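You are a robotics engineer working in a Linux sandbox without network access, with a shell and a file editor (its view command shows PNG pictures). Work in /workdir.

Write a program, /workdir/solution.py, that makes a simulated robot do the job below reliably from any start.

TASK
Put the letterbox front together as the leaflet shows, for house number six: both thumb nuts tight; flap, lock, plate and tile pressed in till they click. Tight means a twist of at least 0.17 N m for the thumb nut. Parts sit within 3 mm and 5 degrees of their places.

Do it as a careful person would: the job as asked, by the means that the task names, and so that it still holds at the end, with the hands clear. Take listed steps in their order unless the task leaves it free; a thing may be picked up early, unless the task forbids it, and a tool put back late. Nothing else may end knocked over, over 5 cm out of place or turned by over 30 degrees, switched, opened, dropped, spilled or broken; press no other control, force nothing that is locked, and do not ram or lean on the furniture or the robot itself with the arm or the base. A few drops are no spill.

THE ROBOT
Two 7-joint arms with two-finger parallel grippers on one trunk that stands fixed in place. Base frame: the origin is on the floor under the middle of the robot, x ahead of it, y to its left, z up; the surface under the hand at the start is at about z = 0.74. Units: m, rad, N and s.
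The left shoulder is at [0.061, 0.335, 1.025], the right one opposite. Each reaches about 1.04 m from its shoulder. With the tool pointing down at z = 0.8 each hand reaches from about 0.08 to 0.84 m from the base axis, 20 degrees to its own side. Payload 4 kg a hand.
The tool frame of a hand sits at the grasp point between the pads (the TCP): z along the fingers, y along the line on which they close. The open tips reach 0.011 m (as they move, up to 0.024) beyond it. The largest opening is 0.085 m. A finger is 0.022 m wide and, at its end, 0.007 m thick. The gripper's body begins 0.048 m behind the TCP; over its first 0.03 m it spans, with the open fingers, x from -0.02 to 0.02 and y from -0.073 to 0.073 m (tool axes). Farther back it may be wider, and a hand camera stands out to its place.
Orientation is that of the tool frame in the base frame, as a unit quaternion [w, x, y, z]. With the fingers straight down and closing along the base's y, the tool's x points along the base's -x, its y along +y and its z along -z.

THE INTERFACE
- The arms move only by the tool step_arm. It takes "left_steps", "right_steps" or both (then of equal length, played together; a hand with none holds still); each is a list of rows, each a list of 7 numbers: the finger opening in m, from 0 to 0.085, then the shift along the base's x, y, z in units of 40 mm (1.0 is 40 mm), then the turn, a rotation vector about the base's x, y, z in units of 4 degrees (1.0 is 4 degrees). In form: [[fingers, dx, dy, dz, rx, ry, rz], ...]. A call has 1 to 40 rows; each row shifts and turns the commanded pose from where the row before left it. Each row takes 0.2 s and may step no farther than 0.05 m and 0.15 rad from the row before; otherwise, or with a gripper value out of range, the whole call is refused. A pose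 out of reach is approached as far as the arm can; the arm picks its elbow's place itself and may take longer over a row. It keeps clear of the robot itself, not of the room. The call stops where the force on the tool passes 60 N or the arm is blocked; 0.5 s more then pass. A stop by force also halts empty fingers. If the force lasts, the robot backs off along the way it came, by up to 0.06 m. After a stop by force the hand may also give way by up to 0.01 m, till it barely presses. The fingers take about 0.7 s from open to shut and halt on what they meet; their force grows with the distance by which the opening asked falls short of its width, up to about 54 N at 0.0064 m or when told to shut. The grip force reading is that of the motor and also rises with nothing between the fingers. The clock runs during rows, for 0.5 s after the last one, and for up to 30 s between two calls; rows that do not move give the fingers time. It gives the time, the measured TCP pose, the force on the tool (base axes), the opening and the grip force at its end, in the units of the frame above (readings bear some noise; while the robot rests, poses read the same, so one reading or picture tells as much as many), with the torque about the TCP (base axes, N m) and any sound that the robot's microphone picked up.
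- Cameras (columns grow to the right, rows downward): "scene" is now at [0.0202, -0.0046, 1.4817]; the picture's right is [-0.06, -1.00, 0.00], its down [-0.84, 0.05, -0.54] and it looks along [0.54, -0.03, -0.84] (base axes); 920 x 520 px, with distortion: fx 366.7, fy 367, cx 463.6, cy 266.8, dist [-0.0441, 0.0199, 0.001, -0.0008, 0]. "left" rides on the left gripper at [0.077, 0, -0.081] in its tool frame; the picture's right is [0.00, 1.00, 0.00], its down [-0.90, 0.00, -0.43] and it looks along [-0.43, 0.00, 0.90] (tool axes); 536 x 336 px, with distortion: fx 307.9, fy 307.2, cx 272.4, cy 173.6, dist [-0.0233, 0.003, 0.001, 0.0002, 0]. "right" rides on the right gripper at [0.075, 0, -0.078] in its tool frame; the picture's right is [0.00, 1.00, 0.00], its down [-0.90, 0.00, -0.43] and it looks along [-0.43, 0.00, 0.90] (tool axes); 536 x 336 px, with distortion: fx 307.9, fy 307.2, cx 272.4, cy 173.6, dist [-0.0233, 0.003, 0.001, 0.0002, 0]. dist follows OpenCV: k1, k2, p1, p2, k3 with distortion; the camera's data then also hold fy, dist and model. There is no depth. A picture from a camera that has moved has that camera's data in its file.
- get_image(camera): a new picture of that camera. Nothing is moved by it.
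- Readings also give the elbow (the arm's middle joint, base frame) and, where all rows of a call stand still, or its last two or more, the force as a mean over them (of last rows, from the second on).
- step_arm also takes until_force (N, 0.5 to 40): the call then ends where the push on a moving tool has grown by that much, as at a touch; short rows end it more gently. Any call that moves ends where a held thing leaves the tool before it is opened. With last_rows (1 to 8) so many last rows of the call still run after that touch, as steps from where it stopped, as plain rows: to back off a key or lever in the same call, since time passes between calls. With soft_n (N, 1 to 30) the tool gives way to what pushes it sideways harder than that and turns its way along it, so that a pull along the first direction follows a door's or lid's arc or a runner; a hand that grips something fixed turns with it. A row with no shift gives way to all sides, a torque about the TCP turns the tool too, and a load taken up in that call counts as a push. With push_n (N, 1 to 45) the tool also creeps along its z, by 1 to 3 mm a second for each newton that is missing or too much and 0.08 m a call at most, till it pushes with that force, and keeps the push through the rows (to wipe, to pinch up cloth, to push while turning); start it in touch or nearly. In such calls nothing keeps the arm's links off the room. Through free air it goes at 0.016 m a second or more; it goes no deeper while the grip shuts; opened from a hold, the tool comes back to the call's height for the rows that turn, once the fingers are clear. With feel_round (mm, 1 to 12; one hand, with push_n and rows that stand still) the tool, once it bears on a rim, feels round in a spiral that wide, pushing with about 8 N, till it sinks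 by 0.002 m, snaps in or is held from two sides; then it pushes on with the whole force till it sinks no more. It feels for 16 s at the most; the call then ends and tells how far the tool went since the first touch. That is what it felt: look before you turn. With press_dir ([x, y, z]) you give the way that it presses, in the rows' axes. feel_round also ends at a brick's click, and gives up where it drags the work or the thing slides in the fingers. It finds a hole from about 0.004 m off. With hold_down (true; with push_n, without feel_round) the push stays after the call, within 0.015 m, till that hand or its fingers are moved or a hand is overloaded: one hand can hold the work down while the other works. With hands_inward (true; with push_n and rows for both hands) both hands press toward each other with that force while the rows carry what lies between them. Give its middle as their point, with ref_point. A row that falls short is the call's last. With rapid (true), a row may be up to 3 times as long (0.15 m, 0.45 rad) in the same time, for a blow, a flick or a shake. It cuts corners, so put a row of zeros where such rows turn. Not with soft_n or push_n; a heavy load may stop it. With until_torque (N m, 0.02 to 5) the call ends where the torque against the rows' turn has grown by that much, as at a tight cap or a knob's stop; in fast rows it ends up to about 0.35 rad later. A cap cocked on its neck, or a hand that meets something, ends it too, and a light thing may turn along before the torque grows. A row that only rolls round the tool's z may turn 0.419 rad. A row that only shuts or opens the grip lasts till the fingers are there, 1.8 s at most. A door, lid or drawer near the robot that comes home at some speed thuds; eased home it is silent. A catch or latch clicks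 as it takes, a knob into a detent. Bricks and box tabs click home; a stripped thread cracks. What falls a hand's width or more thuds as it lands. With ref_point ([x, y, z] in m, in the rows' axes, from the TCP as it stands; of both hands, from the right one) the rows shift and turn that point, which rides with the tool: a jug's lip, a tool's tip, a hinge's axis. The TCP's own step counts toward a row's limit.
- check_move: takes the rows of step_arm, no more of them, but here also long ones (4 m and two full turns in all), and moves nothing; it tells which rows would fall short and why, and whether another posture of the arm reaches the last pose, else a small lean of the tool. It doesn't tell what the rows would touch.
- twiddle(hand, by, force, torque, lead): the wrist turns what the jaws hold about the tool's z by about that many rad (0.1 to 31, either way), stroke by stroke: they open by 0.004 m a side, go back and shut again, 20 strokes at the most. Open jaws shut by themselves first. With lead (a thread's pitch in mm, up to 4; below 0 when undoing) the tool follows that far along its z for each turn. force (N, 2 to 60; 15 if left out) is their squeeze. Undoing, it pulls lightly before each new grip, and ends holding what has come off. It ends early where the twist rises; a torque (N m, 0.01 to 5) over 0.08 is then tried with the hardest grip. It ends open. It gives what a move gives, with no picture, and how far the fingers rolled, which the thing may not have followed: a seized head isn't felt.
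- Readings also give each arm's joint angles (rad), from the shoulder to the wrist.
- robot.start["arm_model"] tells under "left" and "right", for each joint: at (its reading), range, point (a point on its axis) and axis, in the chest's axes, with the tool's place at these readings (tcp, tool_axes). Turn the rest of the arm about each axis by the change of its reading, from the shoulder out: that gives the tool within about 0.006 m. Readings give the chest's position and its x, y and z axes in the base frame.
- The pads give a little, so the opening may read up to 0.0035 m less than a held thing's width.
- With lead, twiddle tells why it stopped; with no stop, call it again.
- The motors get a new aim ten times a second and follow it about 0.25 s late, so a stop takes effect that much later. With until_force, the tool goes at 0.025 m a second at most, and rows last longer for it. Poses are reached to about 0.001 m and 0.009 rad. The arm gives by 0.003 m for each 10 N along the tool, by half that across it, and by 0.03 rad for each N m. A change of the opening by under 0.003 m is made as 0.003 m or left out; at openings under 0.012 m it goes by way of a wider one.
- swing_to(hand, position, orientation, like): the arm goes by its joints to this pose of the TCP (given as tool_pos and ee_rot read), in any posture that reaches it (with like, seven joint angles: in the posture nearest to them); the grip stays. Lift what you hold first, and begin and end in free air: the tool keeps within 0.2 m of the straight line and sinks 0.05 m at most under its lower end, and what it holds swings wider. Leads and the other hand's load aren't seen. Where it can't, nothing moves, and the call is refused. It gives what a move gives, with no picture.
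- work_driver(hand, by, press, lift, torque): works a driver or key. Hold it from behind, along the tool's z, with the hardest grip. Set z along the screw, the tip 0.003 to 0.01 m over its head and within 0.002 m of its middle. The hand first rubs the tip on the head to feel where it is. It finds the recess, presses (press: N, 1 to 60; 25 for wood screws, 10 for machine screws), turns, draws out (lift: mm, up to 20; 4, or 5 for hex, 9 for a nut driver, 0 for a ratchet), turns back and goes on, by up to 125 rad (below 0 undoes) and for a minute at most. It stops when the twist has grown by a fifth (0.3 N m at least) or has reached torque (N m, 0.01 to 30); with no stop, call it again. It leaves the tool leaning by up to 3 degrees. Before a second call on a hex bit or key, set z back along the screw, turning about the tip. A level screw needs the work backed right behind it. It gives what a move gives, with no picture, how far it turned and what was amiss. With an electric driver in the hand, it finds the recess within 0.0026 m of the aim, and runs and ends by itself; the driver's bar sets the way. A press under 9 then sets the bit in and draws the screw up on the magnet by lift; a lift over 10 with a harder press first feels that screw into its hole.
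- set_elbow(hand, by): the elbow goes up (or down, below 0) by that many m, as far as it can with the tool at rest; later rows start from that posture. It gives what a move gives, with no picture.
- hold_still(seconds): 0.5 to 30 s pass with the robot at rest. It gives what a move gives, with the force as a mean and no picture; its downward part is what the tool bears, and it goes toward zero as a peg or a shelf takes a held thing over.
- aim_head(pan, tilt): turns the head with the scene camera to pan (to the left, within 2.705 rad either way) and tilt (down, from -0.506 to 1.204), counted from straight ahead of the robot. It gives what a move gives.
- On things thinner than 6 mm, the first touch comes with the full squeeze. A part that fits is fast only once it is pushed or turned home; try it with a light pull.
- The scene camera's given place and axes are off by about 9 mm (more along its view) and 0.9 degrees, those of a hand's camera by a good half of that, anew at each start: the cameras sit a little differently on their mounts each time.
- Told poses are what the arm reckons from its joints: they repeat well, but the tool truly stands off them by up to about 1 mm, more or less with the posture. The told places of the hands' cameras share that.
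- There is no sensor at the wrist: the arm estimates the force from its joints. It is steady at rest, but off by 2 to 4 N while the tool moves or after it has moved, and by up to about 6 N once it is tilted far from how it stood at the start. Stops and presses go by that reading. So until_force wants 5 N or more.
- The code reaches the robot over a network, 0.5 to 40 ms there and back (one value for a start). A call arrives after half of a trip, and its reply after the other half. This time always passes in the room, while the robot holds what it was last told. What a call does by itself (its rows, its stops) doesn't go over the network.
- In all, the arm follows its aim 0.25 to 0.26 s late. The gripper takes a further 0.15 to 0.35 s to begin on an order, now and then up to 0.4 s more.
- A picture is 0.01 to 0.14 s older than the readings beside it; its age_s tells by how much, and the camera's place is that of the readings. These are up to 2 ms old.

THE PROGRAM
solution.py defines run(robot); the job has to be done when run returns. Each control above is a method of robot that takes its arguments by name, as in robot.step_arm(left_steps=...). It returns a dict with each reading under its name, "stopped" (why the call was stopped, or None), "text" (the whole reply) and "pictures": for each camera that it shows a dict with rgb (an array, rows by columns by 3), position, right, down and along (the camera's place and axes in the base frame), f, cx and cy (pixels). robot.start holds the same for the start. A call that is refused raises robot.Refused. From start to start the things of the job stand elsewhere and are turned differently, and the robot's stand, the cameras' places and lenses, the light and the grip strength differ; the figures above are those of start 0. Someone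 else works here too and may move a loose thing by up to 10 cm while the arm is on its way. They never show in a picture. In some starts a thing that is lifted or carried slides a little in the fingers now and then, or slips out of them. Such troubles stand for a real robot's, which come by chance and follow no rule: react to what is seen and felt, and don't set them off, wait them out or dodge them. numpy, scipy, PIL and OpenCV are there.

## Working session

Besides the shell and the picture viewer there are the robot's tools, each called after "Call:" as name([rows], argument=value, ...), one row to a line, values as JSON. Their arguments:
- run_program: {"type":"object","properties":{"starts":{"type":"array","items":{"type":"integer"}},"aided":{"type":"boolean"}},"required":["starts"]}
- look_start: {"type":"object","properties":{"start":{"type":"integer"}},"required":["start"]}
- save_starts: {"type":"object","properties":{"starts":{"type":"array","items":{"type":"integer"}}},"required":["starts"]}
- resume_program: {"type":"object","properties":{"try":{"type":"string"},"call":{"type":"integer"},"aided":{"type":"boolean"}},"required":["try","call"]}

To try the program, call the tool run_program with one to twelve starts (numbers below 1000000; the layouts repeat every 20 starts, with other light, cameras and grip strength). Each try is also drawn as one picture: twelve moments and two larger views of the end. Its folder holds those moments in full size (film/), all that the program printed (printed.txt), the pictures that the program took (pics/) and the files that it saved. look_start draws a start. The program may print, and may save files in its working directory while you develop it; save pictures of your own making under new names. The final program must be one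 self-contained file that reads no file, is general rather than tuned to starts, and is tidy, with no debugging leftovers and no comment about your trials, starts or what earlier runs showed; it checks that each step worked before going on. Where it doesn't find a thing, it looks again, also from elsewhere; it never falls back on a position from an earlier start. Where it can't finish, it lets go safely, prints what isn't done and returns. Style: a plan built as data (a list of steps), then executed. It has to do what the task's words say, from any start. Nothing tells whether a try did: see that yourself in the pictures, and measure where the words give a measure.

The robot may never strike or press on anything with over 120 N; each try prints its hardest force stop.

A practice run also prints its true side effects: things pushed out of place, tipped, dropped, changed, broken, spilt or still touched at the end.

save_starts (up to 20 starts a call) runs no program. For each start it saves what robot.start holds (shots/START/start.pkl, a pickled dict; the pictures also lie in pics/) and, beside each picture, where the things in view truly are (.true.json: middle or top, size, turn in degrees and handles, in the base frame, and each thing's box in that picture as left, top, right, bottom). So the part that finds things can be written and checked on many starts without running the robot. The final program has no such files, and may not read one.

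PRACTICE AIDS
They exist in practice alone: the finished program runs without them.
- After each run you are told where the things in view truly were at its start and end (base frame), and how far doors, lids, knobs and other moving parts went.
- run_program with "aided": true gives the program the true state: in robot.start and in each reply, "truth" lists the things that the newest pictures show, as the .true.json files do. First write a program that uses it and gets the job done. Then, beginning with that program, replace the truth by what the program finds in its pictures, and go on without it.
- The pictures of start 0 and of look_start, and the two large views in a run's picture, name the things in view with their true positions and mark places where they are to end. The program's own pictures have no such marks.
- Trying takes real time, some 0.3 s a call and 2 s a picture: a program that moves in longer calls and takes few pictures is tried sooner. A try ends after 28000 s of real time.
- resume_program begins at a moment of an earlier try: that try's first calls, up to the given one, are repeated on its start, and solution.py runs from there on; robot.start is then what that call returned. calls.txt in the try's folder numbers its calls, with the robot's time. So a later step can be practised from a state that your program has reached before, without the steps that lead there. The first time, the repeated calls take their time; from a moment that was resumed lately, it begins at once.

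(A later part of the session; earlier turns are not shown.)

```bash
cd /workdir && cat src/h_job.py
```

```text
# ---------------------------------------------------------------- the job

AWKWARD, HARD = 16.0, 40.0              # efforts that are worth avoiding, and that are too great
IN_HAND = (1, 0.3, 3, 0.2, 0.5, 0.3)    # the pads let a part slide along them, hardly more


class Job(Bench):

    def begin(self, step):
        self.step, self.wanted, self.before = step, None, None
        self.clicks = self.link.clicks  # those heard before this step
        self.balks = 0                  # how often the fingers have failed to get round its part
        self.doubted = False            # its part seemed to be in its hole, but was not
        self.rolled = 0.0               # how far it has been screwed down

    # ---- taking and leaving

    def room(self, tree, thing, grip):
        """The least room that the hand has when it is about to grip a thing."""
        return self.gaps(tree, [thing.at @ grip.at], hand_balls(grip.width + 14)).min()

    def takes(self, tree, thing, ways):
        """Those of the ways to grip a thing that leave the fingers room, the easiest first: cost, arm, grip."""
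        return sorted(((grip.cost + self.effort(tree, arm, thing.at @ grip.at, grip.width + 14), arm, grip)
                       for grip in ways if self.room(tree, thing, grip) > -2 for arm in self.arms),
                      key=lambda take: take[0])

    def carries(self, tree, step, thing):
        """The ways to take a thing to its seat: cost, arm, the tool's poses on the way, the grip, the spin."""
        part, seat = PARTS[step.kind], self.seat_of(step)
        options = []
        for cost, arm, grip in self.takes(tree, thing, grips(thing)):
            pick = thing.at @ grip.at
            for spin in part.spins if cost < HARD else ():
                put = seat @ flat(z=part.sunk, yaw=spin) @ inv(thing.own) @ pick
                extra = abs(arm.winding(put) - arm.winding(pick)) / 200 + (step.kind == "lock" and spin % 180 > 0)
                options.append((cost + extra + self.effort(tree, arm, put, grip.width + 8), arm,
                                [raised(pick, 30), pick, raised(put, 45), put], grip, spin))
        return options

    def grasp(self, thing, grip):
        """Shuts the fingers on a thing, after a last look from close by."""
        arm = self.arm
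        arm.opening = min(85.0, grip.width + 14)
        hover = max(28, cloud(thing.shape)[:, 2].max() + 10 - apply(grip.at, (0, 0, tip_reach(grip.width)))[2])
        self.travel(thing.at @ flat(z=hover) @ grip.at)
        self.sight(arm.look(), thing, 8, 4)
        goal = thing.at @ grip.at
        self.balks += 1
        arm.go(thing.at @ flat(z=hover - 6) @ grip.at)
        if not arm.lower(goal):
            arm.settle(goal)
        elif apart(arm.tool, goal)[0] > (7 if thing.askew else 3):
            raise Failed(f"the fingers met something over the {thing.kind}")
        arm.grip(0)
        if abs(arm.width - grip.width) > (7 if thing.askew else 2.5):
            raise Failed(f"the fingers did not close on the {thing.kind}")
        self.balks = 0

    def take_up(self, thing):
        """Lifts the thing on which the fingers are shut."""
        arm = self.arm
        self.loose.remove(thing)
        if thing.rest:
            self.loose = [other for other in self.loose if other.kind != "rest"] + [Thing("rest", raised(thing.at, -thing.rest))]
        arm.load = replace(thing, at=inv(arm.tool) @ thing.at)
        self.origin = arm.tool
        arm.lift(30)

    def release(self):
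        arm = self.arm
        self.wanted.at = arm.tool @ arm.load.at
        arm.grip(arm.width + 8)
        arm.load = None
        arm.lift(45)

    def set_down(self, goal):
        """Takes what the hand holds to where the tool's pose is `goal`, lowers it till it bears, and lets go."""
        self.travel(raised(goal, 30))
        self.arm.lower(raised(goal, -4))
        self.release()

    def let_go(self):
        """Frees the hand at work after a mishap; what it still holds goes back where it was taken from."""
        arm = self.arm
        if arm and arm.load:
            self.wanted.at = arm.tool @ arm.load.at
            arm.grip(0)
            if arm.width > 4:
                with suppress(Failed):
                    self.set_down(self.origin)
            if arm.load and arm.width > 4:
                arm.lower(raised(arm.tool, min(0, self.origin[2, 3] - arm.tool[2, 3])))
            arm.load = None
        if arm and arm.opening < arm.width + 3:
            arm.grip(arm.width + 10)
        if arm and arm.tool[2, 3] < TABLE + 130:
            arm.move(raised(arm.tool, 60))

    def drag(self, thing):
        """Draws a part that the fingers cannot get round to a freer place, with their shut tips pressed on its top."""
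        tree, clutter, ground = self.obstacles(thing), cKDTree(self.clutter), self.ground(thing, thing.at, 200)

        def slid(shift):
            return replace(thing, at=rested(thing.shape, flat(*(thing.at[:3, 3] + shift)[:2], TABLE, yaw_of(thing.at)), ground))

        def merit(shift):
            way = [slid(shift * part) for part in np.linspace(0, 1, 6)]
            climb = max(there.at[2, 3] for there in way) - way[0].at[2, 3]
            room = max(self.room(tree, way[-1], grip) for grip in grips(thing) or handles(thing))
            clear = clutter.query(way[-1].points())[0].min()
            return min(room, 8) + min(clear, 20) - norm(shift) / 15 - tilt_of(way[-1].at) / 4 - 2 * climb

        shift = max((apply(flat(yaw=heading), (distance, 0, 0)) for heading in ANY_WAY for distance in (25, 45, 70)), key=merit)
        points = thing.points(2)
        top = points[np.argmax(points[:, 2] - norm(points[:, :2] - thing.at[:2, 3], axis=1) / 2)]
        start, _ = self.nearest(lambda arm: [[arm.eased(pinch(point, 0, yaw), point) for point in (top, top + shift)]
                                             for yaw in ANY_WAY], 0.0)
        note("drag", thing.kind, shift, merit(shift), top)
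        arm = self.arm
        self.travel(raised(start, 20))
        arm.lower(raised(start, -12))
        arm.move(pose(shift) @ arm.tool, step=3, push_n=8, press_dir=[0, 0, -1])
        arm.aim, self.balks, thing.at = None, 0, slid(shift).at
        arm.lift(45)

    def relay(self, thing):
        """Lays a part that lies awkwardly on free table, turned a quarter over if it is not the right way up.

        Tells whether there was a way to do so.
        """
        tree, starts, options = self.obstacles(thing), [], []
        for cost, arm, grip in self.takes(tree, thing, grips(thing) if thing.long else handles(thing)):
            for roll in (0,) if grips(thing) else (-90, 90):
                laid = turned_over(thing.shape, turn_of(pose(turn=grip.at[:3, 1] * roll) @ thing.shape.own))
                tool = laid.own @ inv(thing.shape.own) @ grip.at
                if (not roll or laid.own[2, 2] > thing.shape.own[2, 2] + 0.5) and tilt_of(tool @ DOWN) < 61:
                    extra = self.effort(tree, arm, flat(*thing.at[:3, 3]) @ tool, 85) / 20 - (grip.cost if roll else 0)
                    starts.append((cost + extra, arm, grip, laid, tool))
        grid = [flat(x, y, TABLE, yaw) for x in range(280, 700, 40) for y in range(-400, 440, 40) for yaw in range(0, 360, 15)]
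        for cost, arm, grip, laid, tool in sorted(starts, key=lambda start: start[0])[:6]:
            pick, points = thing.at @ grip.at, cloud(laid, 20)
            rooms = tree.query([apply(at, points) for at in grid], distance_upper_bound=45)[0].min(1).clip(0, 45)
            costs = (45 - rooms) / 2 + 100 * (rooms < 7) + [apart(at @ tool, pick)[0] / 60 for at in grid]
            for index in np.argsort(costs)[:250]:
                put = grid[index] @ tool
                extra = self.effort(tree, arm, put, grip.width + 8) + abs(arm.winding(put) - arm.winding(pick)) / 200
                options.append((cost + costs[index] + extra, arm, [raised(pick, 30), pick, raised(put, 45), put], grip))
        choice = self.choose(options)
        if choice:
            self.grasp(thing, choice[3])
            self.take_up(thing)
            self.set_down(choice[2][-1])
        return bool(choice)

    def shift(self, thing, trouble, distances, turns):
        """Moves a thing to a near, free place on the table at which `trouble(its pose)` is less, if there is one."""
        tree, points = self.obstacles(thing), cloud(thing.shape, 15)

        def room(poses):
            return tree.query(np.vstack([apply(at, points) for at in poses]), distance_upper_bound=30)[0].min()

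        needed, now = min(11.0, room([thing.at]) - 2), trouble(thing.at)
        starts, options, least = self.takes(tree, thing, handles(thing)), [], now
        for distance in distances:
            for heading, turn in itertools.product(ANY_WAY if distance else (0,), turns):
                ahead = apply(flat(yaw=heading), (distance, 0, 0))
                way = [pose(ahead * part) @ thing.at @ flat(yaw=turn * part) for part in np.linspace(0, 1, 9)]
                later = trouble(way[-1]) if room(way[-1:]) > needed else now
                hops = (1, 50) if later < now - 4 else ()
                hop = next((hop for hop in hops if room([raised(at, hop) for at in way]) > needed), None)
                for cost, arm, grip in starts[:8] if hop else ():
                    poses = [raised(at, hop) @ grip.at for at in way[::4]] + [way[-1] @ grip.at]
                    if abs(arm.winding(poses[0]) + turn) < 180:
                        cost += later + hop / 10 + distance / 50 + self.effort(tree, arm, poses[-1], grip.width + 14)
                        options.append((cost, arm, poses, grip, way[-1]))
                        least = min(least, later)
            if least < AWKWARD - 4:
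                break
        choice = self.choose(options, 2 * HARD)
        if choice:
            _, arm, poses, grip, target = choice
            self.grasp(thing, grip)
            arm.go(*poses[:-1], step=12)
            arm.lower(poses[-1])
            arm.grip(grip.width + 14)
            arm.lift(45)
            thing.at = target
        return bool(choice)

    def draw_frame_near(self, step):
        """Slides the frame a little, if a hand could not stand upright over each of the studs."""
        def trouble(frame):
            places = [frame @ flat(x, -34, 73) @ DOWN for x in (-86, 86)]
            return max(0, max(min(arm.stretch(at) for arm in self.arms) for at in places) - 705)

        if trouble(self.frame) > AWKWARD:
            thing = Thing("frame", self.frame)
            if self.shift(thing, trouble, (20, 30, 40), (0,)):
                self.measure_frame([thing.at, self.frame])

    def ready(self, step):
        """Gives the way to take a step's part to its seat, after moving it about till there is one; none if it is there."""
        for _ in range(6):
            if self.lies_in_seat(step):
                return None
            thing = self.wanted
            tree = self.obstacles(thing)

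            def trouble(at):
                return min((way[0] for way in self.carries(tree, step, replace(thing, at=at))), default=HARD)

            note("direct", trouble(thing.at), thing.askew, self.balks)
            turns = (0,) if thing.round else range(-150, 151, 30)
            usual = grips(thing) and not thing.askew
            if self.balks > (0 if thing.askew else 1):
                self.drag(thing)
            elif usual and trouble(thing.at) > AWKWARD and self.shift(thing, trouble, (0, 40, 80, 130, 200), turns):
                pass
            elif usual and (way := self.choose(self.carries(tree, step, thing), HARD)):
                return way
            elif not self.relay(thing):
                self.drag(thing)
            self.loose = [other for other in self.loose if other is not thing]
            self.hunt(step.kind, [thing.at])
        raise Failed(f"no hand can take the {step.kind} to its place")

    def fetch(self, thing, grip):
        """Takes a part up, and measures how it sits in the hand."""
        arm = self.arm
        self.grasp(thing, grip)
        view = arm.look()
        if not thing.upright:
            thing.at = flat(*thing.at[:3, 3], yaw_of(view.tool @ inv(grip.at)))
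        thing.at, share = refine(view, thing.shape, thing.at, LYING[:5] + (0.1,) if thing.shape.bodies else LYING)
        note("gripped", thing.kind, thing.at, share, "offset", inv(view.tool @ inv(grip.at)) @ thing.at)
        self.seen = inv(view.tool) @ refine(view, thing.shape, thing.at, IN_HAND)[0]
        self.take_up(thing)

    def check_load(self):
        """Looks at what the hand holds, follows it if its edges show that it has slid, and gives the picture."""
        arm, load = self.arm, self.arm.load
        if abs(arm.width - PARTS[load.kind].width) > 3:
            raise Failed(f"the {load.kind} slipped out of the fingers")
        view = arm.look()
        if load.shape.edges:
            before = view.tool @ self.seen
            at, share = max((refine(view, load.shape, raised(before, -drop), IN_HAND) for drop in (0, 2, 4, 6, 9, 12, -3)),
                            key=lambda result: result[1] - 0.02 * apart(result[0], before)[0])
            note("held", load.kind, inv(before) @ at, share)
            rise = at[2, 3] - before[2, 3]
            if share > 0.45 and abs(rise) > 2.2:
                load.at, self.seen = (inv(view.tool) @ raised(view.tool @ held, rise) for held in (load.at, self.seen))
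                note("SLID", rise)
        return view

    # ---- fitting

    def measure_base(self, view, step):
        """Takes the frame's place anew from what the picture shows of the part that is to carry a step's part."""
        name = "panel" if step.base == "panel" else "frame"
        load = self.arm.load
        others = [(load.shape, view.tool @ load.at)] if load else []
        others += [(thing.shape, thing.at) for key, thing in self.assembly().items() if key not in (name, "frame")]
        known = self.place_of(name)
        at, share = locate(view, SHAPES[name], known, LYING, 5, 1, others=others)
        note("base", name, at, share)
        if share < 0.4:
            raise Failed("the frame is not where it was")
        self.frame = flat(*at[:2, 3], known[2, 3], yaw_of(at)) @ inv(known) @ self.frame

    def height(self, step):
        """How high the held part stands over its seat."""
        return (inv(self.seat_of(step)) @ self.arm.tool @ self.arm.load.own)[2, 3]

    def land(self, step, spin, feel):
        """Brings the held part down into its hole, feeling for it if need be, and tells whether it went in."""
        arm, part = self.arm, PARTS[step.kind]

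        def over(height):
            return self.seat_of(step) @ flat(z=height, yaw=spin) @ inv(arm.load.own)

        high = over(TABLE + 85 - self.seat_of(step)[2, 3])
        if step.base == "panel":
            for goal in (lambda: high, lambda: over(part.rim + 9)):
                self.travel(goal())
                self.measure_base(self.check_load(), step)
        else:
            ahead = pose(65 * unit(high[:3, 0] * (1, 1, 0))) @ high
            self.travel(arm.eased(ahead, ahead[:3, 3]))
            self.measure_base(self.check_load(), step)
            self.travel(over(part.rim + 9))
            self.check_load()
        arm.settle(over(part.rim + 6), np.ptp(cloud(SHAPES[step.kind])[:, 0]) / 2)
        arm.lower(raised(arm.tool, -part.rim - 10))
        note("landed", self.height(step), inv(self.seat_of(step)) @ arm.tool @ arm.load.own)
        if feel or self.height(step) > part.sunk:
            arm.play([arm.row()] * 3, push_n=12, feel_round=3, press_dir=[0, 0, -1])
            arm.aim = None
            note("felt", self.height(step), inv(self.seat_of(step)) @ arm.tool @ arm.load.own)
        return self.height(step) < part.sunk + 0.7

    def push(self):
        """Pushes down harder and harder till a click is heard, eases off, and tells whether it was."""
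        arm, touch = self.arm, self.arm.tool
        idle = arm.reading("ft_force")[2]
        for depth in np.arange(4, 28, 2.5):
            if self.link.clicks > self.clicks or arm.reading("ft_force")[2] > 50 or arm.move(raised(touch, -depth)):
                break
        note("pushed", idle, arm.reading("ft_force"), arm.tool[2, 3] - touch[2, 3], self.link.clicks - self.clicks)
        arm.move(flat(z=arm.tool[2, 3] - touch[2, 3]) @ touch)
        return self.link.clicks > self.clicks

    def insert(self, step, spin):
        """Brings the held part into its hole; what the fingers hold upright they push home at once."""
        pushed = PARTS[step.kind].top and step.kind != "lock"
        for attempt in range(3):
            sunk = self.land(step, spin, pushed and attempt == 1)
            if pushed and self.push() or sunk and (attempt == 2 or not pushed):
                return
            self.arm.lift(15)
        raise Failed(f"the {step.kind} does not go in")

    def lies_in_seat(self, step):
        """Tells whether a step's part has fallen into its hole."""
        part, off = PARTS[step.kind], inv(self.seat_of(step)) @ self.wanted.own
        turn = min(abs(wrap(yaw_of(off) - spin)) for spin in part.spins)
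        return (not self.doubted and norm(off[:2, 3]) < 3 and off[2, 3] < max(4, part.sunk)
                and tilt_of(off) < (2.5 if self.wanted.long else 10) and (self.wanted.round or turn < 5))

    def put(self, step):
        """Fetches a step's part and leaves it in its hole. A nut stays in the fingers."""
        self.wanted, self.rolled = self.wanted or self.inspect(step.kind), 0.0
        way = self.ready(step)
        if way:
            *_, grip, spin = way
            self.fetch(self.wanted, grip)
            self.insert(step, spin)
        else:
            self.loose.remove(self.wanted)
        self.fitted[step.name] = Thing(step.kind, inv(self.frame) @ self.seat_of(step))
        if way and step.kind != "nut":
            self.release()

    def misplaced(self, step, what):
        """The failure of a part that turns out to be loose still."""
        self.wanted, self.doubted = Thing(step.kind, self.seat_of(step)), True
        del self.fitted[step.name]
        return Failed(f"the {step.name} {what}")

    def tighten(self, step):
        """Runs the nut down its stud till it is tight."""
        part = PARTS["nut"]
        if not self.arm.load:
            self.measure_base(self.vantage(self.seat_of(step), 110, ANY_WAY), step)
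            nut = raised(self.seat_of(step), 4)
            goal, = self.nearest(lambda arm: [[nut @ grip.at] for grip in grips(Thing("nut", nut))], part.width + 12)
            self.travel(raised(goal, 30))
            self.arm.lower(goal)
            self.arm.settle(goal)
        arm, arm.load = self.arm, None
        for _ in range(5):
            reply = arm.use("twiddle", by=20.0, force=20, torque=0.28, lead=1.0)
            note("twiddled", [l[:60] for l in reply["text"].splitlines() if l.startswith(("stopped", "fingers"))], arm.tool[2, 3] - self.seat_of(step)[2, 3])
            self.rolled += abs(reply["fingers rolled"])
            if "stopped:" in reply["text"]:
                break
        arm.grip(part.width + 12)
        arm.lift(45)
        if "on nothing" in reply["text"]:
            raise self.misplaced(step, "is not on its stud")
        if "rose to the torque" not in reply["text"] or self.rolled < 20:
            raise Failed(f"the {step.name} did not get tight")

    def turn_keyway(self, step):
        """Turns the lock, which stands in its hole, till its keyway runs as in the leaflet."""
        part = PARTS["lock"]
        for slack in (1.2, 1.6, 2.0, 2.5, 3.0):
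            view = self.vantage(raised(self.seat_of(step), 8), 80, (90, 270))
            self.measure_base(view, step)
            lock = raised(self.seat_of(step), 9)
            error, depth = keyway(view, lock)
            note("keyway", error, depth)
            if depth < 0.15:
                raise self.misplaced(step, "does not stand in its hole")
            if abs(error) < slack:
                return
            start, end = self.nearest(lambda arm: [[lock @ pinch(part.tips, part.width, yaw + turn) for turn in (error, 0)]
                                                   for yaw in ANY_WAY], part.width + 12)
            arm = self.arm
            self.travel(raised(start, 25))
            arm.lower(start)
            arm.settle(start)
            arm.grip(part.width - 2)
            arm.go(end)
            arm.grip(part.width + 12)
            arm.lift(40)
        raise Failed("the lock does not turn into line")

    def press(self, step):
        """Presses a part in with the shut fingers, unless it has clicked already."""
        if self.link.clicks > self.clicks:
            return
        part = PARTS[step.kind]
        top = self.seat_of(step) @ flat(z=part.top)
        goal, = self.nearest(lambda arm: [[arm.eased(top @ pinch((0, 0, 0), 0, yaw), top[:3, 3])] for yaw in ANY_WAY], 0.0)
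        arm = self.arm
        self.travel(raised(goal, part.sunk + 12))
        arm.settle(raised(goal, part.sunk + 8))
        arm.lower(raised(goal, -4))
        clicked = self.push()
        arm.lift(40)
        if not clicked:
            raise self.misplaced(step, "did not click")

    def confirm(self, step):
        """Looks, from a second side too if in doubt, whether a step's part sits in its place."""
        height, yaws = (150, (0, 180)) if step.base != "panel" else (110, (90, 270) if step.kind == "lock" else ANY_WAY)
        for rise, turn in ((0, 0), (25, 25)):
            view = self.vantage(self.seat_of(step), height + rise, np.add(yaws, turn))
            self.measure_base(view, step)
            seat, rest = self.seat_of(step), self.assembly()
            thing = rest.pop(step.name)
            others = [(other.shape, other.at) for key, other in rest.items() if key != "frame"]
            thing.at, share = locate(view, thing.shape, seat, LYING, 4, 0, others=others)
            distance, angle = apart(refine(view, thing.shape, thing.at, FREE, others)[0] if thing.long else thing.at, seat)
            if step.kind == "lock":
                angle = abs(keyway(view, seat)[0])
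            note("confirm", step.name, inv(seat) @ thing.at, share, distance, angle, thing.likeness(view) if thing.marked else None)
            if share > 0.35 and distance < 4.5 and (angle < 5 or step.kind == "nut") and (not thing.marked or thing.likeness(view) > 0.5):
                self.fitted[step.name].at = inv(self.frame) @ flat(*thing.at[:2, 3], seat[2, 3], yaw_of(thing.at))
                return
        if Job.tighten not in step.actions and Job.press not in step.actions:
            raise self.misplaced(step, "does not lie in its place")
        print(f"The {step.name} is fast, but it does not look right.")


@dataclass
class Step:
    name: str
    kind: str
    base: str           # what carries it
    seat: np.ndarray    # its pose on that
    actions: tuple


LAY = Job.put, Job.confirm
CLICK = Job.put, Job.press, Job.confirm
SCREW = Job.put, Job.tighten, Job.confirm
PLAN = [
    Step("flap", "flap", "frame", flat(0, 58, 26), CLICK),
    Step("hatch", "hatch", "frame", flat(0, -22, 26), LAY),
    Step("panel", "panel", "hatch", flat(0, -12, 9), LAY + (Job.draw_frame_near,)),
    Step("left nut", "nut", "panel", flat(-86, 0, 8), SCREW),
    Step("right nut", "nut", "panel", flat(86, 0, 8), SCREW),
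    Step("lock", "lock", "panel", flat(3, -8, -8.3), (Job.put, Job.turn_keyway, Job.press, Job.confirm)),
    Step("plate", "plate", "panel", flat(-41, 8, 5), CLICK),
    Step("tile", "tile", "panel", flat(46, 0, 5), CLICK),
]
TRIES = 7


def carry_out(job, step):
    """Does a step, looking over the table anew after each mishap. Gives the reason if it cannot."""
    reason, done = None, 0
    job.begin(step)
    for _ in range(TRIES):
        kinds = [other.kind for other in PLAN if other.name not in job.fitted]
        done = max(done, 1) if step.name in job.fitted else 0
        try:
            if job.before and job.frame is not None:
                job.recover(None if done else step.kind, kinds)
            else:
                job.before = job.look_over()
                if job.frame is None:
                    job.survey(job.before, kinds)
            for action in step.actions[done:]:
                action(job, step)
                done += 1
            return None
        except (Failed, ValueError, TypeError, IndexError, cv2.error) as failure:
            reason = str(failure)
            note("FAILED", step.name, reason, trace(failure))
            with suppress(Failed):
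                job.let_go()
    return reason


def run(robot):
    job = Job(robot)
    with suppress(Failed):
        job.clear_view()
    for index, step in enumerate(PLAN):
        note("STEP", step.name)
        reason = carry_out(job, step)
        if reason:
            print(f"Not done: {', '.join(rest.name for rest in PLAN[index:])} ({reason}).")
            break
    try:
        job.park()
    except Failed as failure:
        job.let_go()
        print(f"The hands are not parked ({failure}).")
```

Call:
run_program(starts=[44,49,55,56,57,59,50,52,53,54], aided=true)

```text
start 44: the program ran to its end; ended at 897 s after 332 calls; force stops 0; side effects: none; picture: runs/020_start44/film.png
truly, at the start (base frame, m): letterbox frame middle [0.477, 0.067, 0.757], turned -90.0 degrees; letterbox hatch middle [0.671, 0.408, 0.753], turned 14.0 degrees; face panel middle [0.395, 0.349, 0.756], turned -93.0 degrees; slot flap middle [0.326, 0.007, 0.75], turned -89.0 degrees; thumb nut middle [0.408, -0.111, 0.75], turned -101.0 degrees; thumb nut middle [0.536, -0.165, 0.75], turned -6.0 degrees; lock barrel middle [0.359, -0.242, 0.751], turned -135.0 degrees; mail plate middle [0.635, -0.026, 0.747], turned -147.0 degrees; number tile middle [0.538, -0.103, 0.747], turned -15.0 degrees; panel rest middle [0.395, 0.349, 0.746], turned -93.0 degrees; boxwood sprig middle [0.521, 0.55, 0.815], turned -90.0 degrees; boxwood sprig middle [0.601, 0.55, 0.815], turned -90.0 degrees; letterbox leaflet middle [0.814, 0.096, 0.873], turned -93.0 degrees; boxwood sprig middle [0.521, 0.63, 0.815], turned -90.0 degrees; sprig block middle [0.56, 0.59, 0.76], turned -90.0 degrees; boxwood sprig middle [0.601, 0.63, 0.815], turned -90.0 degrees
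truly, at the end (base frame, m): letterbox frame middle [0.472, 0.067, 0.757], turned -90.0 degrees; letterbox hatch middle [0.45, 0.068, 0.779], turned -90.0 degrees; face panel middle [0.438, 0.067, 0.78], turned -90.0 degrees; slot flap middle [0.53, 0.068, 0.777], turned -90.0 degrees; thumb nut middle [0.437, 0.154, 0.794], turned -90.0 degrees; thumb nut middle [0.438, -0.018, 0.794], turned 6.0 degrees; lock barrel middle [0.43, 0.065, 0.781], turned -90.0 degrees; mail plate middle [0.446, 0.108, 0.788], turned -90.0 degrees; number tile middle [0.438, 0.021, 0.788], turned -90.0 degrees; boxwood sprig middle [0.521, 0.55, 0.815], turned -90.0 degrees; pot lid middle [0.395, 0.59, 0.762], turned -90.0 degrees; boxwood sprig middle [0.521, 0.63, 0.815], turned -90.0 degrees; panel rest middle [0.395, 0.349, 0.746], turned -93.0 degrees; boxwood sprig middle [0.601, 0.55, 0.815], turned -90.0 degrees; boxwood sprig middle [0.601, 0.63, 0.815], turned -90.0 degrees; brass pot middle [0.395, 0.74, 0.771], turned -90.0 degrees
[138] FAILED left nut the nut is not where it was

start 49: the program ran to its end; ended at 748 s after 297 calls; force stops 0; side effects: none; picture: runs/020_start49/film.png
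truly, at the start (base frame, m): letterbox frame middle [0.407, 0.086, 0.757], turned 91.0 degrees; letterbox hatch middle [0.523, 0.396, 0.753], turned -88.0 degrees; face panel middle [0.405, 0.34, 0.756], turned -94.0 degrees; slot flap middle [0.236, -0.081, 0.75], turned -87.0 degrees; thumb nut middle [0.365, -0.083, 0.75], turned -72.0 degrees; thumb nut middle [0.308, -0.158, 0.75], turned -85.0 degrees; lock barrel middle [0.339, -0.248, 0.751], turned 56.0 degrees; mail plate middle [0.394, -0.153, 0.747], turned 102.0 degrees; number tile middle [0.521, -0.178, 0.747], turned 67.0 degrees; panel rest middle [0.405, 0.34, 0.746], turned -94.0 degrees; letterbox leaflet middle [0.732, -0.011, 0.873], turned -93.0 degrees; boxwood sprig middle [0.501, 0.55, 0.815], turned -90.0 degrees; boxwood sprig middle [0.421, 0.55, 0.815], turned -90.0 degrees
truly, at the end (base frame, m): letterbox frame middle [0.31, 0.111, 0.757], turned 69.0 degrees; letterbox hatch middle [0.33, 0.103, 0.779], turned 69.0 degrees; face panel middle [0.356, 0.093, 0.78], turned 79.0 degrees; slot flap middle [0.256, 0.132, 0.777], turned -111.0 degrees; thumb nut middle [0.365, -0.083, 0.75], turned -72.0 degrees; thumb nut middle [0.308, -0.158, 0.75], turned -85.0 degrees; lock barrel middle [0.339, -0.248, 0.751], turned 56.0 degrees; mail plate middle [0.394, -0.153, 0.747], turned 102.0 degrees; number tile middle [0.521, -0.178, 0.747], turned 67.0 degrees; boxwood sprig middle [0.421, 0.55, 0.815], turned -90.0 degrees; boxwood sprig middle [0.421, 0.63, 0.815], turned -90.0 degrees; boxwood sprig middle [0.501, 0.55, 0.815], turned -90.0 degrees; pot lid middle [0.295, 0.59, 0.762], turned -90.0 degrees; boxwood sprig middle [0.501, 0.63, 0.815], turned -90.0 degrees; sprig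 block middle [0.46, 0.59, 0.76], turned -90.0 degrees; panel rest middle [0.404, 0.341, 0.746], turned -94.0 degrees
[119] FAILED panel the frame is not where it was 
[133] FAILED panel the panel does not lie in its place 
[156] FAILED panel the fingers did not close on the panel 
[189] FAILED panel the fingers did not close on the panel 
[224] FAILED panel the fingers did not close on the panel 
[259] FAILED panel the fingers did not close on the panel 
[293] FAILED panel the fingers did not close on the panel 
Not done: panel, left nut, right nut, lock, plate, tile (the fingers did not close on the panel).

start 55: the program ran to its end; ended at 967 s after 369 calls; force stops 0; side effects: none; picture: runs/020_start55/film.png
truly, at the start (base frame, m): letterbox frame middle [0.382, 0.027, 0.757], turned -93.0 degrees; letterbox hatch middle [0.469, 0.326, 0.753], turned 83.0 degrees; face panel middle [0.333, 0.282, 0.756], turned -96.0 degrees; slot flap middle [0.235, 0.118, 0.75], turned -101.0 degrees; thumb nut middle [0.266, -0.149, 0.75], turned -114.0 degrees; thumb nut middle [0.407, -0.277, 0.75], turned -103.0 degrees; lock barrel middle [0.46, -0.153, 0.751], turned 59.0 degrees; mail plate middle [0.523, 0.002, 0.747], turned -93.0 degrees; number tile middle [0.54, -0.304, 0.747], turned -174.0 degrees; letterbox leaflet middle [0.679, 0.046, 0.873], turned -89.0 degrees; panel rest middle [0.333, 0.282, 0.746], turned -96.0 degrees; boxwood sprig middle [0.502, 0.5, 0.815], turned -90.0 degrees; boxwood sprig middle [0.422, 0.499, 0.815], turned -90.0 degrees; boxwood sprig middle [0.502, 0.579, 0.815], turned -90.0 degrees
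truly, at the end (base frame, m): letterbox frame middle [0.372, 0.022, 0.757], turned -91.0 degrees; letterbox hatch middle [0.35, 0.022, 0.779], turned -91.0 degrees; face panel middle [0.338, 0.022, 0.78], turned -91.0 degrees; slot flap middle [0.43, 0.02, 0.777], turned -91.0 degrees; thumb nut middle [0.339, 0.108, 0.794], turned -80.0 degrees; thumb nut middle [0.336, -0.064, 0.794], turned -93.0 degrees; lock barrel middle [0.33, 0.019, 0.782], turned 88.0 degrees; mail plate middle [0.347, 0.062, 0.788], turned -91.0 degrees; number tile middle [0.337, -0.024, 0.788], turned -91.0 degrees; boxwood sprig middle [0.422, 0.499, 0.815], turned -90.0 degrees; boxwood sprig middle [0.422, 0.579, 0.815], turned -90.0 degrees; boxwood sprig middle [0.502, 0.5, 0.815], turned -90.0 degrees; boxwood sprig middle [0.502, 0.579, 0.815], turned -90.0 degrees; pot lid middle [0.295, 0.54, 0.762], turned -90.0 degrees; sprig block middle [0.46, 0.54, 0.76], turned -90.0 degrees; brass pot middle [0.295, 0.69, 0.771], turned -90.0 degrees
[163] FAILED left nut the frame is not where it was 
[237] FAILED right nut the frame is not where it was

start 56: the program ran to its end; ended at 1274 s after 520 calls; force stops 0; side effects: none; picture: runs/020_start56/film.png
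truly, at the start (base frame, m): letterbox frame middle [0.542, 0.007, 0.757], turned -177.0 degrees; letterbox hatch middle [0.622, 0.263, 0.753], turned 84.0 degrees; face panel middle [0.498, 0.288, 0.756], turned -94.0 degrees; slot flap middle [0.341, 0.048, 0.75], turned 105.0 degrees; thumb nut middle [0.374, -0.138, 0.75], turned -128.0 degrees; thumb nut middle [0.461, -0.15, 0.75], turned -126.0 degrees; lock barrel middle [0.352, -0.235, 0.751], turned -85.0 degrees; mail plate middle [0.564, -0.273, 0.747], turned -160.0 degrees; number tile middle [0.603, -0.177, 0.747], turned -95.0 degrees; panel rest middle [0.498, 0.288, 0.746], turned -94.0 degrees; boxwood sprig middle [0.521, 0.5, 0.815], turned -90.0 degrees
truly, at the end (base frame, m): letterbox frame middle [0.54, 0.004, 0.757], turned 179.0 degrees; letterbox hatch middle [0.54, 0.025, 0.779], turned 179.0 degrees; face panel middle [0.54, 0.037, 0.78], turned 179.0 degrees; slot flap middle [0.539, -0.054, 0.777], turned 179.0 degrees; thumb nut middle [0.626, 0.035, 0.794], turned -126.0 degrees; thumb nut middle [0.455, 0.039, 0.794], turned -115.0 degrees; lock barrel middle [0.538, 0.045, 0.781], turned -1.0 degrees; mail plate middle [0.581, 0.029, 0.788], turned 178.0 degrees; number tile middle [0.494, 0.038, 0.788], turned 179.0 degrees; boxwood sprig middle [0.521, 0.5, 0.815], turned -90.0 degrees; boxwood sprig middle [0.521, 0.58, 0.815], turned -90.0 degrees; pot lid middle [0.395, 0.54, 0.762], turned -90.0 degrees; boxwood sprig middle [0.601, 0.5, 0.815], turned -90.0 degrees; brass pot middle [0.395, 0.69, 0.771], turned -90.0 degrees; boxwood sprig middle [0.601, 0.58, 0.815], turned -90.0 degrees; sprig block middle [0.56, 0.54, 0.76], turned -90.0 degrees
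[95] FAILED hatch the left hand did not get there: stopped in row 3 (left hand): the held thing
[164] FAILED panel the panel does not lie in its place 
[189] FAILED panel the left hand did not get there: stopped in row 7 (left hand): the held thing
[266] FAILED left nut the frame is not where it was 
[471] FAILED plate the right hand did not get there: out of reach

start 57: the program ran to its end; ended at 876 s after 317 calls; force stops 0; side effects: none; picture: runs/020_start57/film.png
truly, at the start (base frame, m): letterbox frame middle [0.396, -0.035, 0.757], turned 71.0 degrees; letterbox hatch middle [0.514, 0.254, 0.753], turned 100.0 degrees; face panel middle [0.342, 0.256, 0.756], turned -120.0 degrees; slot flap middle [0.595, -0.033, 0.75], turned 73.0 degrees; thumb nut middle [0.393, -0.219, 0.75], turned 155.0 degrees; thumb nut middle [0.347, -0.319, 0.75], turned -86.0 degrees; lock barrel middle [0.541, -0.215, 0.751], turned 14.0 degrees; mail plate middle [0.336, -0.25, 0.747], turned -63.0 degrees; number tile middle [0.447, -0.262, 0.747], turned 168.0 degrees; letterbox leaflet middle [0.778, 0.073, 0.873], turned -89.0 degrees; panel rest middle [0.342, 0.256, 0.746], turned -120.0 degrees
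truly, at the end (base frame, m): letterbox frame middle [0.395, -0.035, 0.757], turned 70.0 degrees; letterbox hatch middle [0.415, -0.043, 0.779], turned 70.0 degrees; face panel middle [0.426, -0.048, 0.78], turned 71.0 degrees; slot flap middle [0.34, -0.016, 0.777], turned 70.0 degrees; thumb nut middle [0.455, 0.034, 0.794], turned -170.0 degrees; thumb nut middle [0.397, -0.128, 0.794], turned -57.0 degrees; lock barrel middle [0.435, -0.047, 0.782], turned 71.0 degrees; mail plate middle [0.405, -0.084, 0.788], turned 71.0 degrees; number tile middle [0.441, -0.004, 0.788], turned 71.0 degrees; boxwood sprig middle [0.471, 0.45, 0.815], turned -90.0 degrees; boxwood sprig middle [0.471, 0.53, 0.815], turned -90.0 degrees; pot lid middle [0.345, 0.49, 0.762], turned -90.0 degrees; boxwood sprig middle [0.551, 0.45, 0.815], turned -90.0 degrees; boxwood sprig middle [0.551, 0.53, 0.815], turned -90.0 degrees; brass pot middle [0.345, 0.64, 0.771], turned -90.0 degrees; sprig block middle [0.51, 0.49, 0.76], turned -90.0 degrees

start 59: the program ran to its end; ended at 1241 s after 500 calls; force stops 1, the hardest at 60 N; side effects: none; picture: runs/020_start59/film.png
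truly, at the start (base frame, m): letterbox frame middle [0.395, 0.131, 0.757], turned -87.0 degrees; letterbox hatch middle [0.468, 0.428, 0.753], turned -94.0 degrees; face panel middle [0.312, 0.385, 0.756], turned -98.0 degrees; slot flap middle [0.235, 0.094, 0.75], turned -82.0 degrees; thumb nut middle [0.215, -0.049, 0.75], turned -93.0 degrees; thumb nut middle [0.39, -0.154, 0.75], turned 57.0 degrees; lock barrel middle [0.217, -0.192, 0.751], turned 135.0 degrees; mail plate middle [0.535, -0.086, 0.747], turned 156.0 degrees; number tile middle [0.443, -0.092, 0.747], turned 44.0 degrees; letterbox leaflet middle [0.728, 0.037, 0.873], turned -98.0 degrees; panel rest middle [0.312, 0.385, 0.746], turned -98.0 degrees; boxwood sprig middle [0.421, 0.6, 0.815], turned -90.0 degrees; boxwood sprig middle [0.501, 0.6, 0.815], turned -90.0 degrees
truly, at the end (base frame, m): letterbox frame middle [0.367, 0.123, 0.757], turned -96.0 degrees; letterbox hatch middle [0.345, 0.125, 0.779], turned -96.0 degrees; face panel middle [0.333, 0.127, 0.78], turned -96.0 degrees; slot flap middle [0.425, 0.117, 0.777], turned -96.0 degrees; thumb nut middle [0.342, 0.212, 0.794], turned -40.0 degrees; thumb nut middle [0.324, 0.041, 0.794], turned 48.0 degrees; lock barrel middle [0.325, 0.124, 0.781], turned -98.0 degrees; mail plate middle [0.346, 0.166, 0.787], turned -97.0 degrees; number tile middle [0.328, 0.081, 0.788], turned -96.0 degrees; boxwood sprig middle [0.421, 0.6, 0.815], turned -90.0 degrees; boxwood sprig middle [0.421, 0.68, 0.815], turned -90.0 degrees; boxwood sprig middle [0.501, 0.6, 0.815], turned -90.0 degrees; panel rest middle [0.312, 0.385, 0.746], turned -98.0 degrees; pot lid middle [0.295, 0.64, 0.762], turned -90.0 degrees; boxwood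 sprig middle [0.501, 0.68, 0.815], turned -90.0 degrees; sprig block middle [0.46, 0.64, 0.76], turned -90.0 degrees
[60] FAILED flap the frame is not where it was 
[177] FAILED left nut the nut is not where it was 
[286] FAILED lock the right hand did not get there: stopped in row 10 (right hand): the held thi

start 50: the program ran to its end; ended at 893 s after 315 calls; force stops 0; side effects: none; picture: runs/020_start50/film.png
truly, at the start (base frame, m): letterbox frame middle [0.485, -0.031, 0.757], turned -94.0 degrees; letterbox hatch middle [0.589, 0.249, 0.753], turned -68.0 degrees; face panel middle [0.439, 0.277, 0.756], turned -91.0 degrees; slot flap middle [0.323, -0.045, 0.75], turned -94.0 degrees; thumb nut middle [0.499, -0.296, 0.75], turned 3.0 degrees; thumb nut middle [0.416, -0.299, 0.75], turned -105.0 degrees; lock barrel middle [0.355, -0.28, 0.751], turned -114.0 degrees; mail plate middle [0.661, 0.018, 0.747], turned -144.0 degrees; number tile middle [0.433, -0.243, 0.747], turned 170.0 degrees; panel rest middle [0.439, 0.277, 0.746], turned -91.0 degrees; letterbox leaflet middle [0.816, 0.053, 0.873], turned -88.0 degrees; boxwood sprig middle [0.521, 0.45, 0.815], turned -90.0 degrees; boxwood sprig middle [0.601, 0.45, 0.815], turned -90.0 degrees
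truly, at the end (base frame, m): letterbox frame middle [0.464, -0.04, 0.757], turned -91.0 degrees; letterbox hatch middle [0.442, -0.04, 0.779], turned -91.0 degrees; face panel middle [0.43, -0.039, 0.78], turned -92.0 degrees; slot flap middle [0.522, -0.042, 0.777], turned -91.0 degrees; thumb nut middle [0.432, 0.046, 0.794], turned 14.0 degrees; thumb nut middle [0.428, -0.126, 0.794], turned -90.0 degrees; lock barrel middle [0.422, -0.042, 0.781], turned 88.0 degrees; mail plate middle [0.439, 0.002, 0.788], turned -92.0 degrees; number tile middle [0.428, -0.085, 0.788], turned -92.0 degrees; boxwood sprig middle [0.521, 0.45, 0.815], turned -90.0 degrees; boxwood sprig middle [0.521, 0.53, 0.815], turned -90.0 degrees; pot lid middle [0.395, 0.49, 0.762], turned -90.0 degrees; brass pot middle [0.395, 0.64, 0.771], turned -90.0 degrees; boxwood sprig middle [0.601, 0.45, 0.815], turned -90.0 degrees; boxwood sprig middle [0.601, 0.53, 0.815], turned -90.0 degrees; sprig block middle [0.56, 0.49, 0.76], turned -90.0 degrees
[182] FAILED right nut the frame is not where it was

start 52: the program ran to its end; ended at 922 s after 365 calls; force stops 0; side effects: none; picture: runs/020_start52/film.png
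truly, at the start (base frame, m): letterbox frame middle [0.534, 0.043, 0.757], turned -174.0 degrees; letterbox hatch middle [0.593, 0.334, 0.753], turned -93.0 degrees; face panel middle [0.412, 0.352, 0.756], turned -123.0 degrees; slot flap middle [0.333, 0.098, 0.75], turned 80.0 degrees; thumb nut middle [0.456, -0.133, 0.75], turned -63.0 degrees; thumb nut middle [0.454, -0.213, 0.75], turned -100.0 degrees; lock barrel middle [0.647, -0.125, 0.751], turned 180.0 degrees; mail plate middle [0.568, -0.098, 0.747], turned -175.0 degrees; number tile middle [0.605, -0.212, 0.747], turned -131.0 degrees; panel rest middle [0.412, 0.352, 0.746], turned -123.0 degrees; boxwood sprig middle [0.521, 0.55, 0.815], turned -90.0 degrees; boxwood sprig middle [0.601, 0.55, 0.815], turned -90.0 degrees; letterbox leaflet middle [0.832, 0.033, 0.873], turned -89.0 degrees
truly, at the end (base frame, m): letterbox frame middle [0.532, 0.041, 0.757], turned -175.0 degrees; letterbox hatch middle [0.53, 0.063, 0.779], turned -175.0 degrees; face panel middle [0.528, 0.076, 0.78], turned -175.0 degrees; slot flap middle [0.536, -0.017, 0.777], turned -175.0 degrees; thumb nut middle [0.615, 0.083, 0.794], turned -78.0 degrees; thumb nut middle [0.443, 0.068, 0.794], turned -84.0 degrees; lock barrel middle [0.525, 0.083, 0.782], turned -173.0 degrees; mail plate middle [0.57, 0.071, 0.789], turned -175.0 degrees; number tile middle [0.483, 0.072, 0.788], turned -175.0 degrees; boxwood sprig middle [0.521, 0.55, 0.815], turned -90.0 degrees; boxwood sprig middle [0.521, 0.63, 0.815], turned -90.0 degrees; pot lid middle [0.395, 0.59, 0.762], turned -90.0 degrees; panel rest middle [0.412, 0.352, 0.746], turned -123.0 degrees; boxwood sprig middle [0.601, 0.55, 0.815], turned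 -90.0 degrees; boxwood sprig middle [0.601, 0.63, 0.815], turned -90.0 degrees; brass pot middle [0.395, 0.74, 0.771], turned -90.0 degrees

start 53: the program ran to its end; ended at 1086 s after 423 calls; force stops 0; side effects: none; picture: runs/020_start53/film.png
truly, at the start (base frame, m): letterbox frame middle [0.45, 0.042, 0.757], turned -91.0 degrees; letterbox hatch middle [0.489, 0.309, 0.753], turned -99.0 degrees; face panel middle [0.282, 0.335, 0.756], turned -84.0 degrees; slot flap middle [0.289, 0.094, 0.75], turned -106.0 degrees; thumb nut middle [0.287, -0.085, 0.75], turned 94.0 degrees; thumb nut middle [0.291, -0.18, 0.75], turned -50.0 degrees; lock barrel middle [0.461, -0.152, 0.751], turned 73.0 degrees; mail plate middle [0.357, -0.209, 0.747], turned 6.0 degrees; number tile middle [0.474, -0.209, 0.747], turned -106.0 degrees; letterbox leaflet middle [0.689, 0.162, 0.873], turned -87.0 degrees; panel rest middle [0.282, 0.335, 0.746], turned -84.0 degrees; boxwood sprig middle [0.501, 0.55, 0.815], turned -90.0 degrees; boxwood sprig middle [0.421, 0.55, 0.815], turned -90.0 degrees
truly, at the end (base frame, m): letterbox frame middle [0.448, 0.04, 0.757], turned -91.0 degrees; letterbox hatch middle [0.426, 0.04, 0.779], turned -91.0 degrees; face panel middle [0.414, 0.04, 0.78], turned -91.0 degrees; slot flap middle [0.506, 0.039, 0.777], turned -91.0 degrees; thumb nut middle [0.416, 0.126, 0.794], turned 78.0 degrees; thumb nut middle [0.412, -0.046, 0.794], turned -33.0 degrees; lock barrel middle [0.406, 0.038, 0.782], turned 89.0 degrees; mail plate middle [0.422, 0.081, 0.788], turned -91.0 degrees; number tile middle [0.413, -0.006, 0.788], turned -91.0 degrees; boxwood sprig middle [0.421, 0.55, 0.815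], turned -90.0 degrees; boxwood sprig middle [0.421, 0.63, 0.815], turned -90.0 degrees; boxwood sprig middle [0.501, 0.55, 0.815], turned -90.0 degrees; pot lid middle [0.295, 0.59, 0.762], turned -90.0 degrees; boxwood sprig middle [0.501, 0.63, 0.815], turned -90.0 degrees; panel rest middle [0.283, 0.336, 0.746], turned -84.0 degrees; sprig block middle [0.46, 0.59, 0.76], turned -90.0 degrees
[75] FAILED hatch the left hand did not get there: stopped in row 3 (left hand): the held thing
[135] FAILED panel the right hand did not get there: stopped in row 3 (right hand): the held thi
[275] FAILED lock the right hand did not get there: stopped in row 3 (right hand): the held thin

start 54: the program ran to its end; ended at 879 s after 328 calls; force stops 0; side effects: none; picture: runs/020_start54/film.png
truly, at the start (base frame, m): letterbox frame middle [0.517, -0.041, 0.757], turned -88.0 degrees; letterbox hatch middle [0.576, 0.281, 0.753], turned -109.0 degrees; face panel middle [0.426, 0.252, 0.756], turned -87.0 degrees; slot flap middle [0.373, -0.071, 0.75], turned -82.0 degrees; thumb nut middle [0.344, -0.254, 0.75], turned -85.0 degrees; thumb nut middle [0.414, -0.286, 0.75], turned -82.0 degrees; lock barrel middle [0.463, -0.262, 0.751], turned -57.0 degrees; mail plate middle [0.646, -0.075, 0.747], turned 87.0 degrees; number tile middle [0.722, -0.301, 0.747], turned -103.0 degrees; panel rest middle [0.426, 0.252, 0.746], turned -87.0 degrees; boxwood sprig middle [0.521, 0.45, 0.815], turned -90.0 degrees; letterbox leaflet middle [0.789, -0.023, 0.873], turned -90.0 degrees; boxwood sprig middle [0.601, 0.45, 0.815], turned -90.0 degrees
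truly, at the end (base frame, m): letterbox frame middle [0.517, -0.04, 0.757], turned -88.0 degrees; letterbox hatch middle [0.495, -0.041, 0.779], turned -88.0 degrees; face panel middle [0.483, -0.041, 0.78], turned -88.0 degrees; slot flap middle [0.575, -0.038, 0.777], turned -88.0 degrees; thumb nut middle [0.479, 0.044, 0.794], turned -65.0 degrees; thumb nut middle [0.486, -0.128, 0.794], turned -92.0 degrees; lock barrel middle [0.475, -0.045, 0.782], turned -88.0 degrees; mail plate middle [0.489, 0.0, 0.788], turned -88.0 degrees; number tile middle [0.484, -0.087, 0.788], turned -88.0 degrees; boxwood sprig middle [0.521, 0.45, 0.815], turned -90.0 degrees; boxwood sprig middle [0.521, 0.53, 0.815], turned -90.0 degrees; pot lid middle [0.395, 0.49, 0.762], turned -90.0 degrees; brass pot middle [0.395, 0.64, 0.771], turned -90.0 degrees; boxwood sprig middle [0.601, 0.45, 0.815], turned -90.0 degrees; boxwood sprig middle [0.601, 0.53, 0.815], turned -90.0 degrees; sprig block middle [0.56, 0.49, 0.76], turned -90.0 degrees
[33] FAILED flap the flap is not where it was
```

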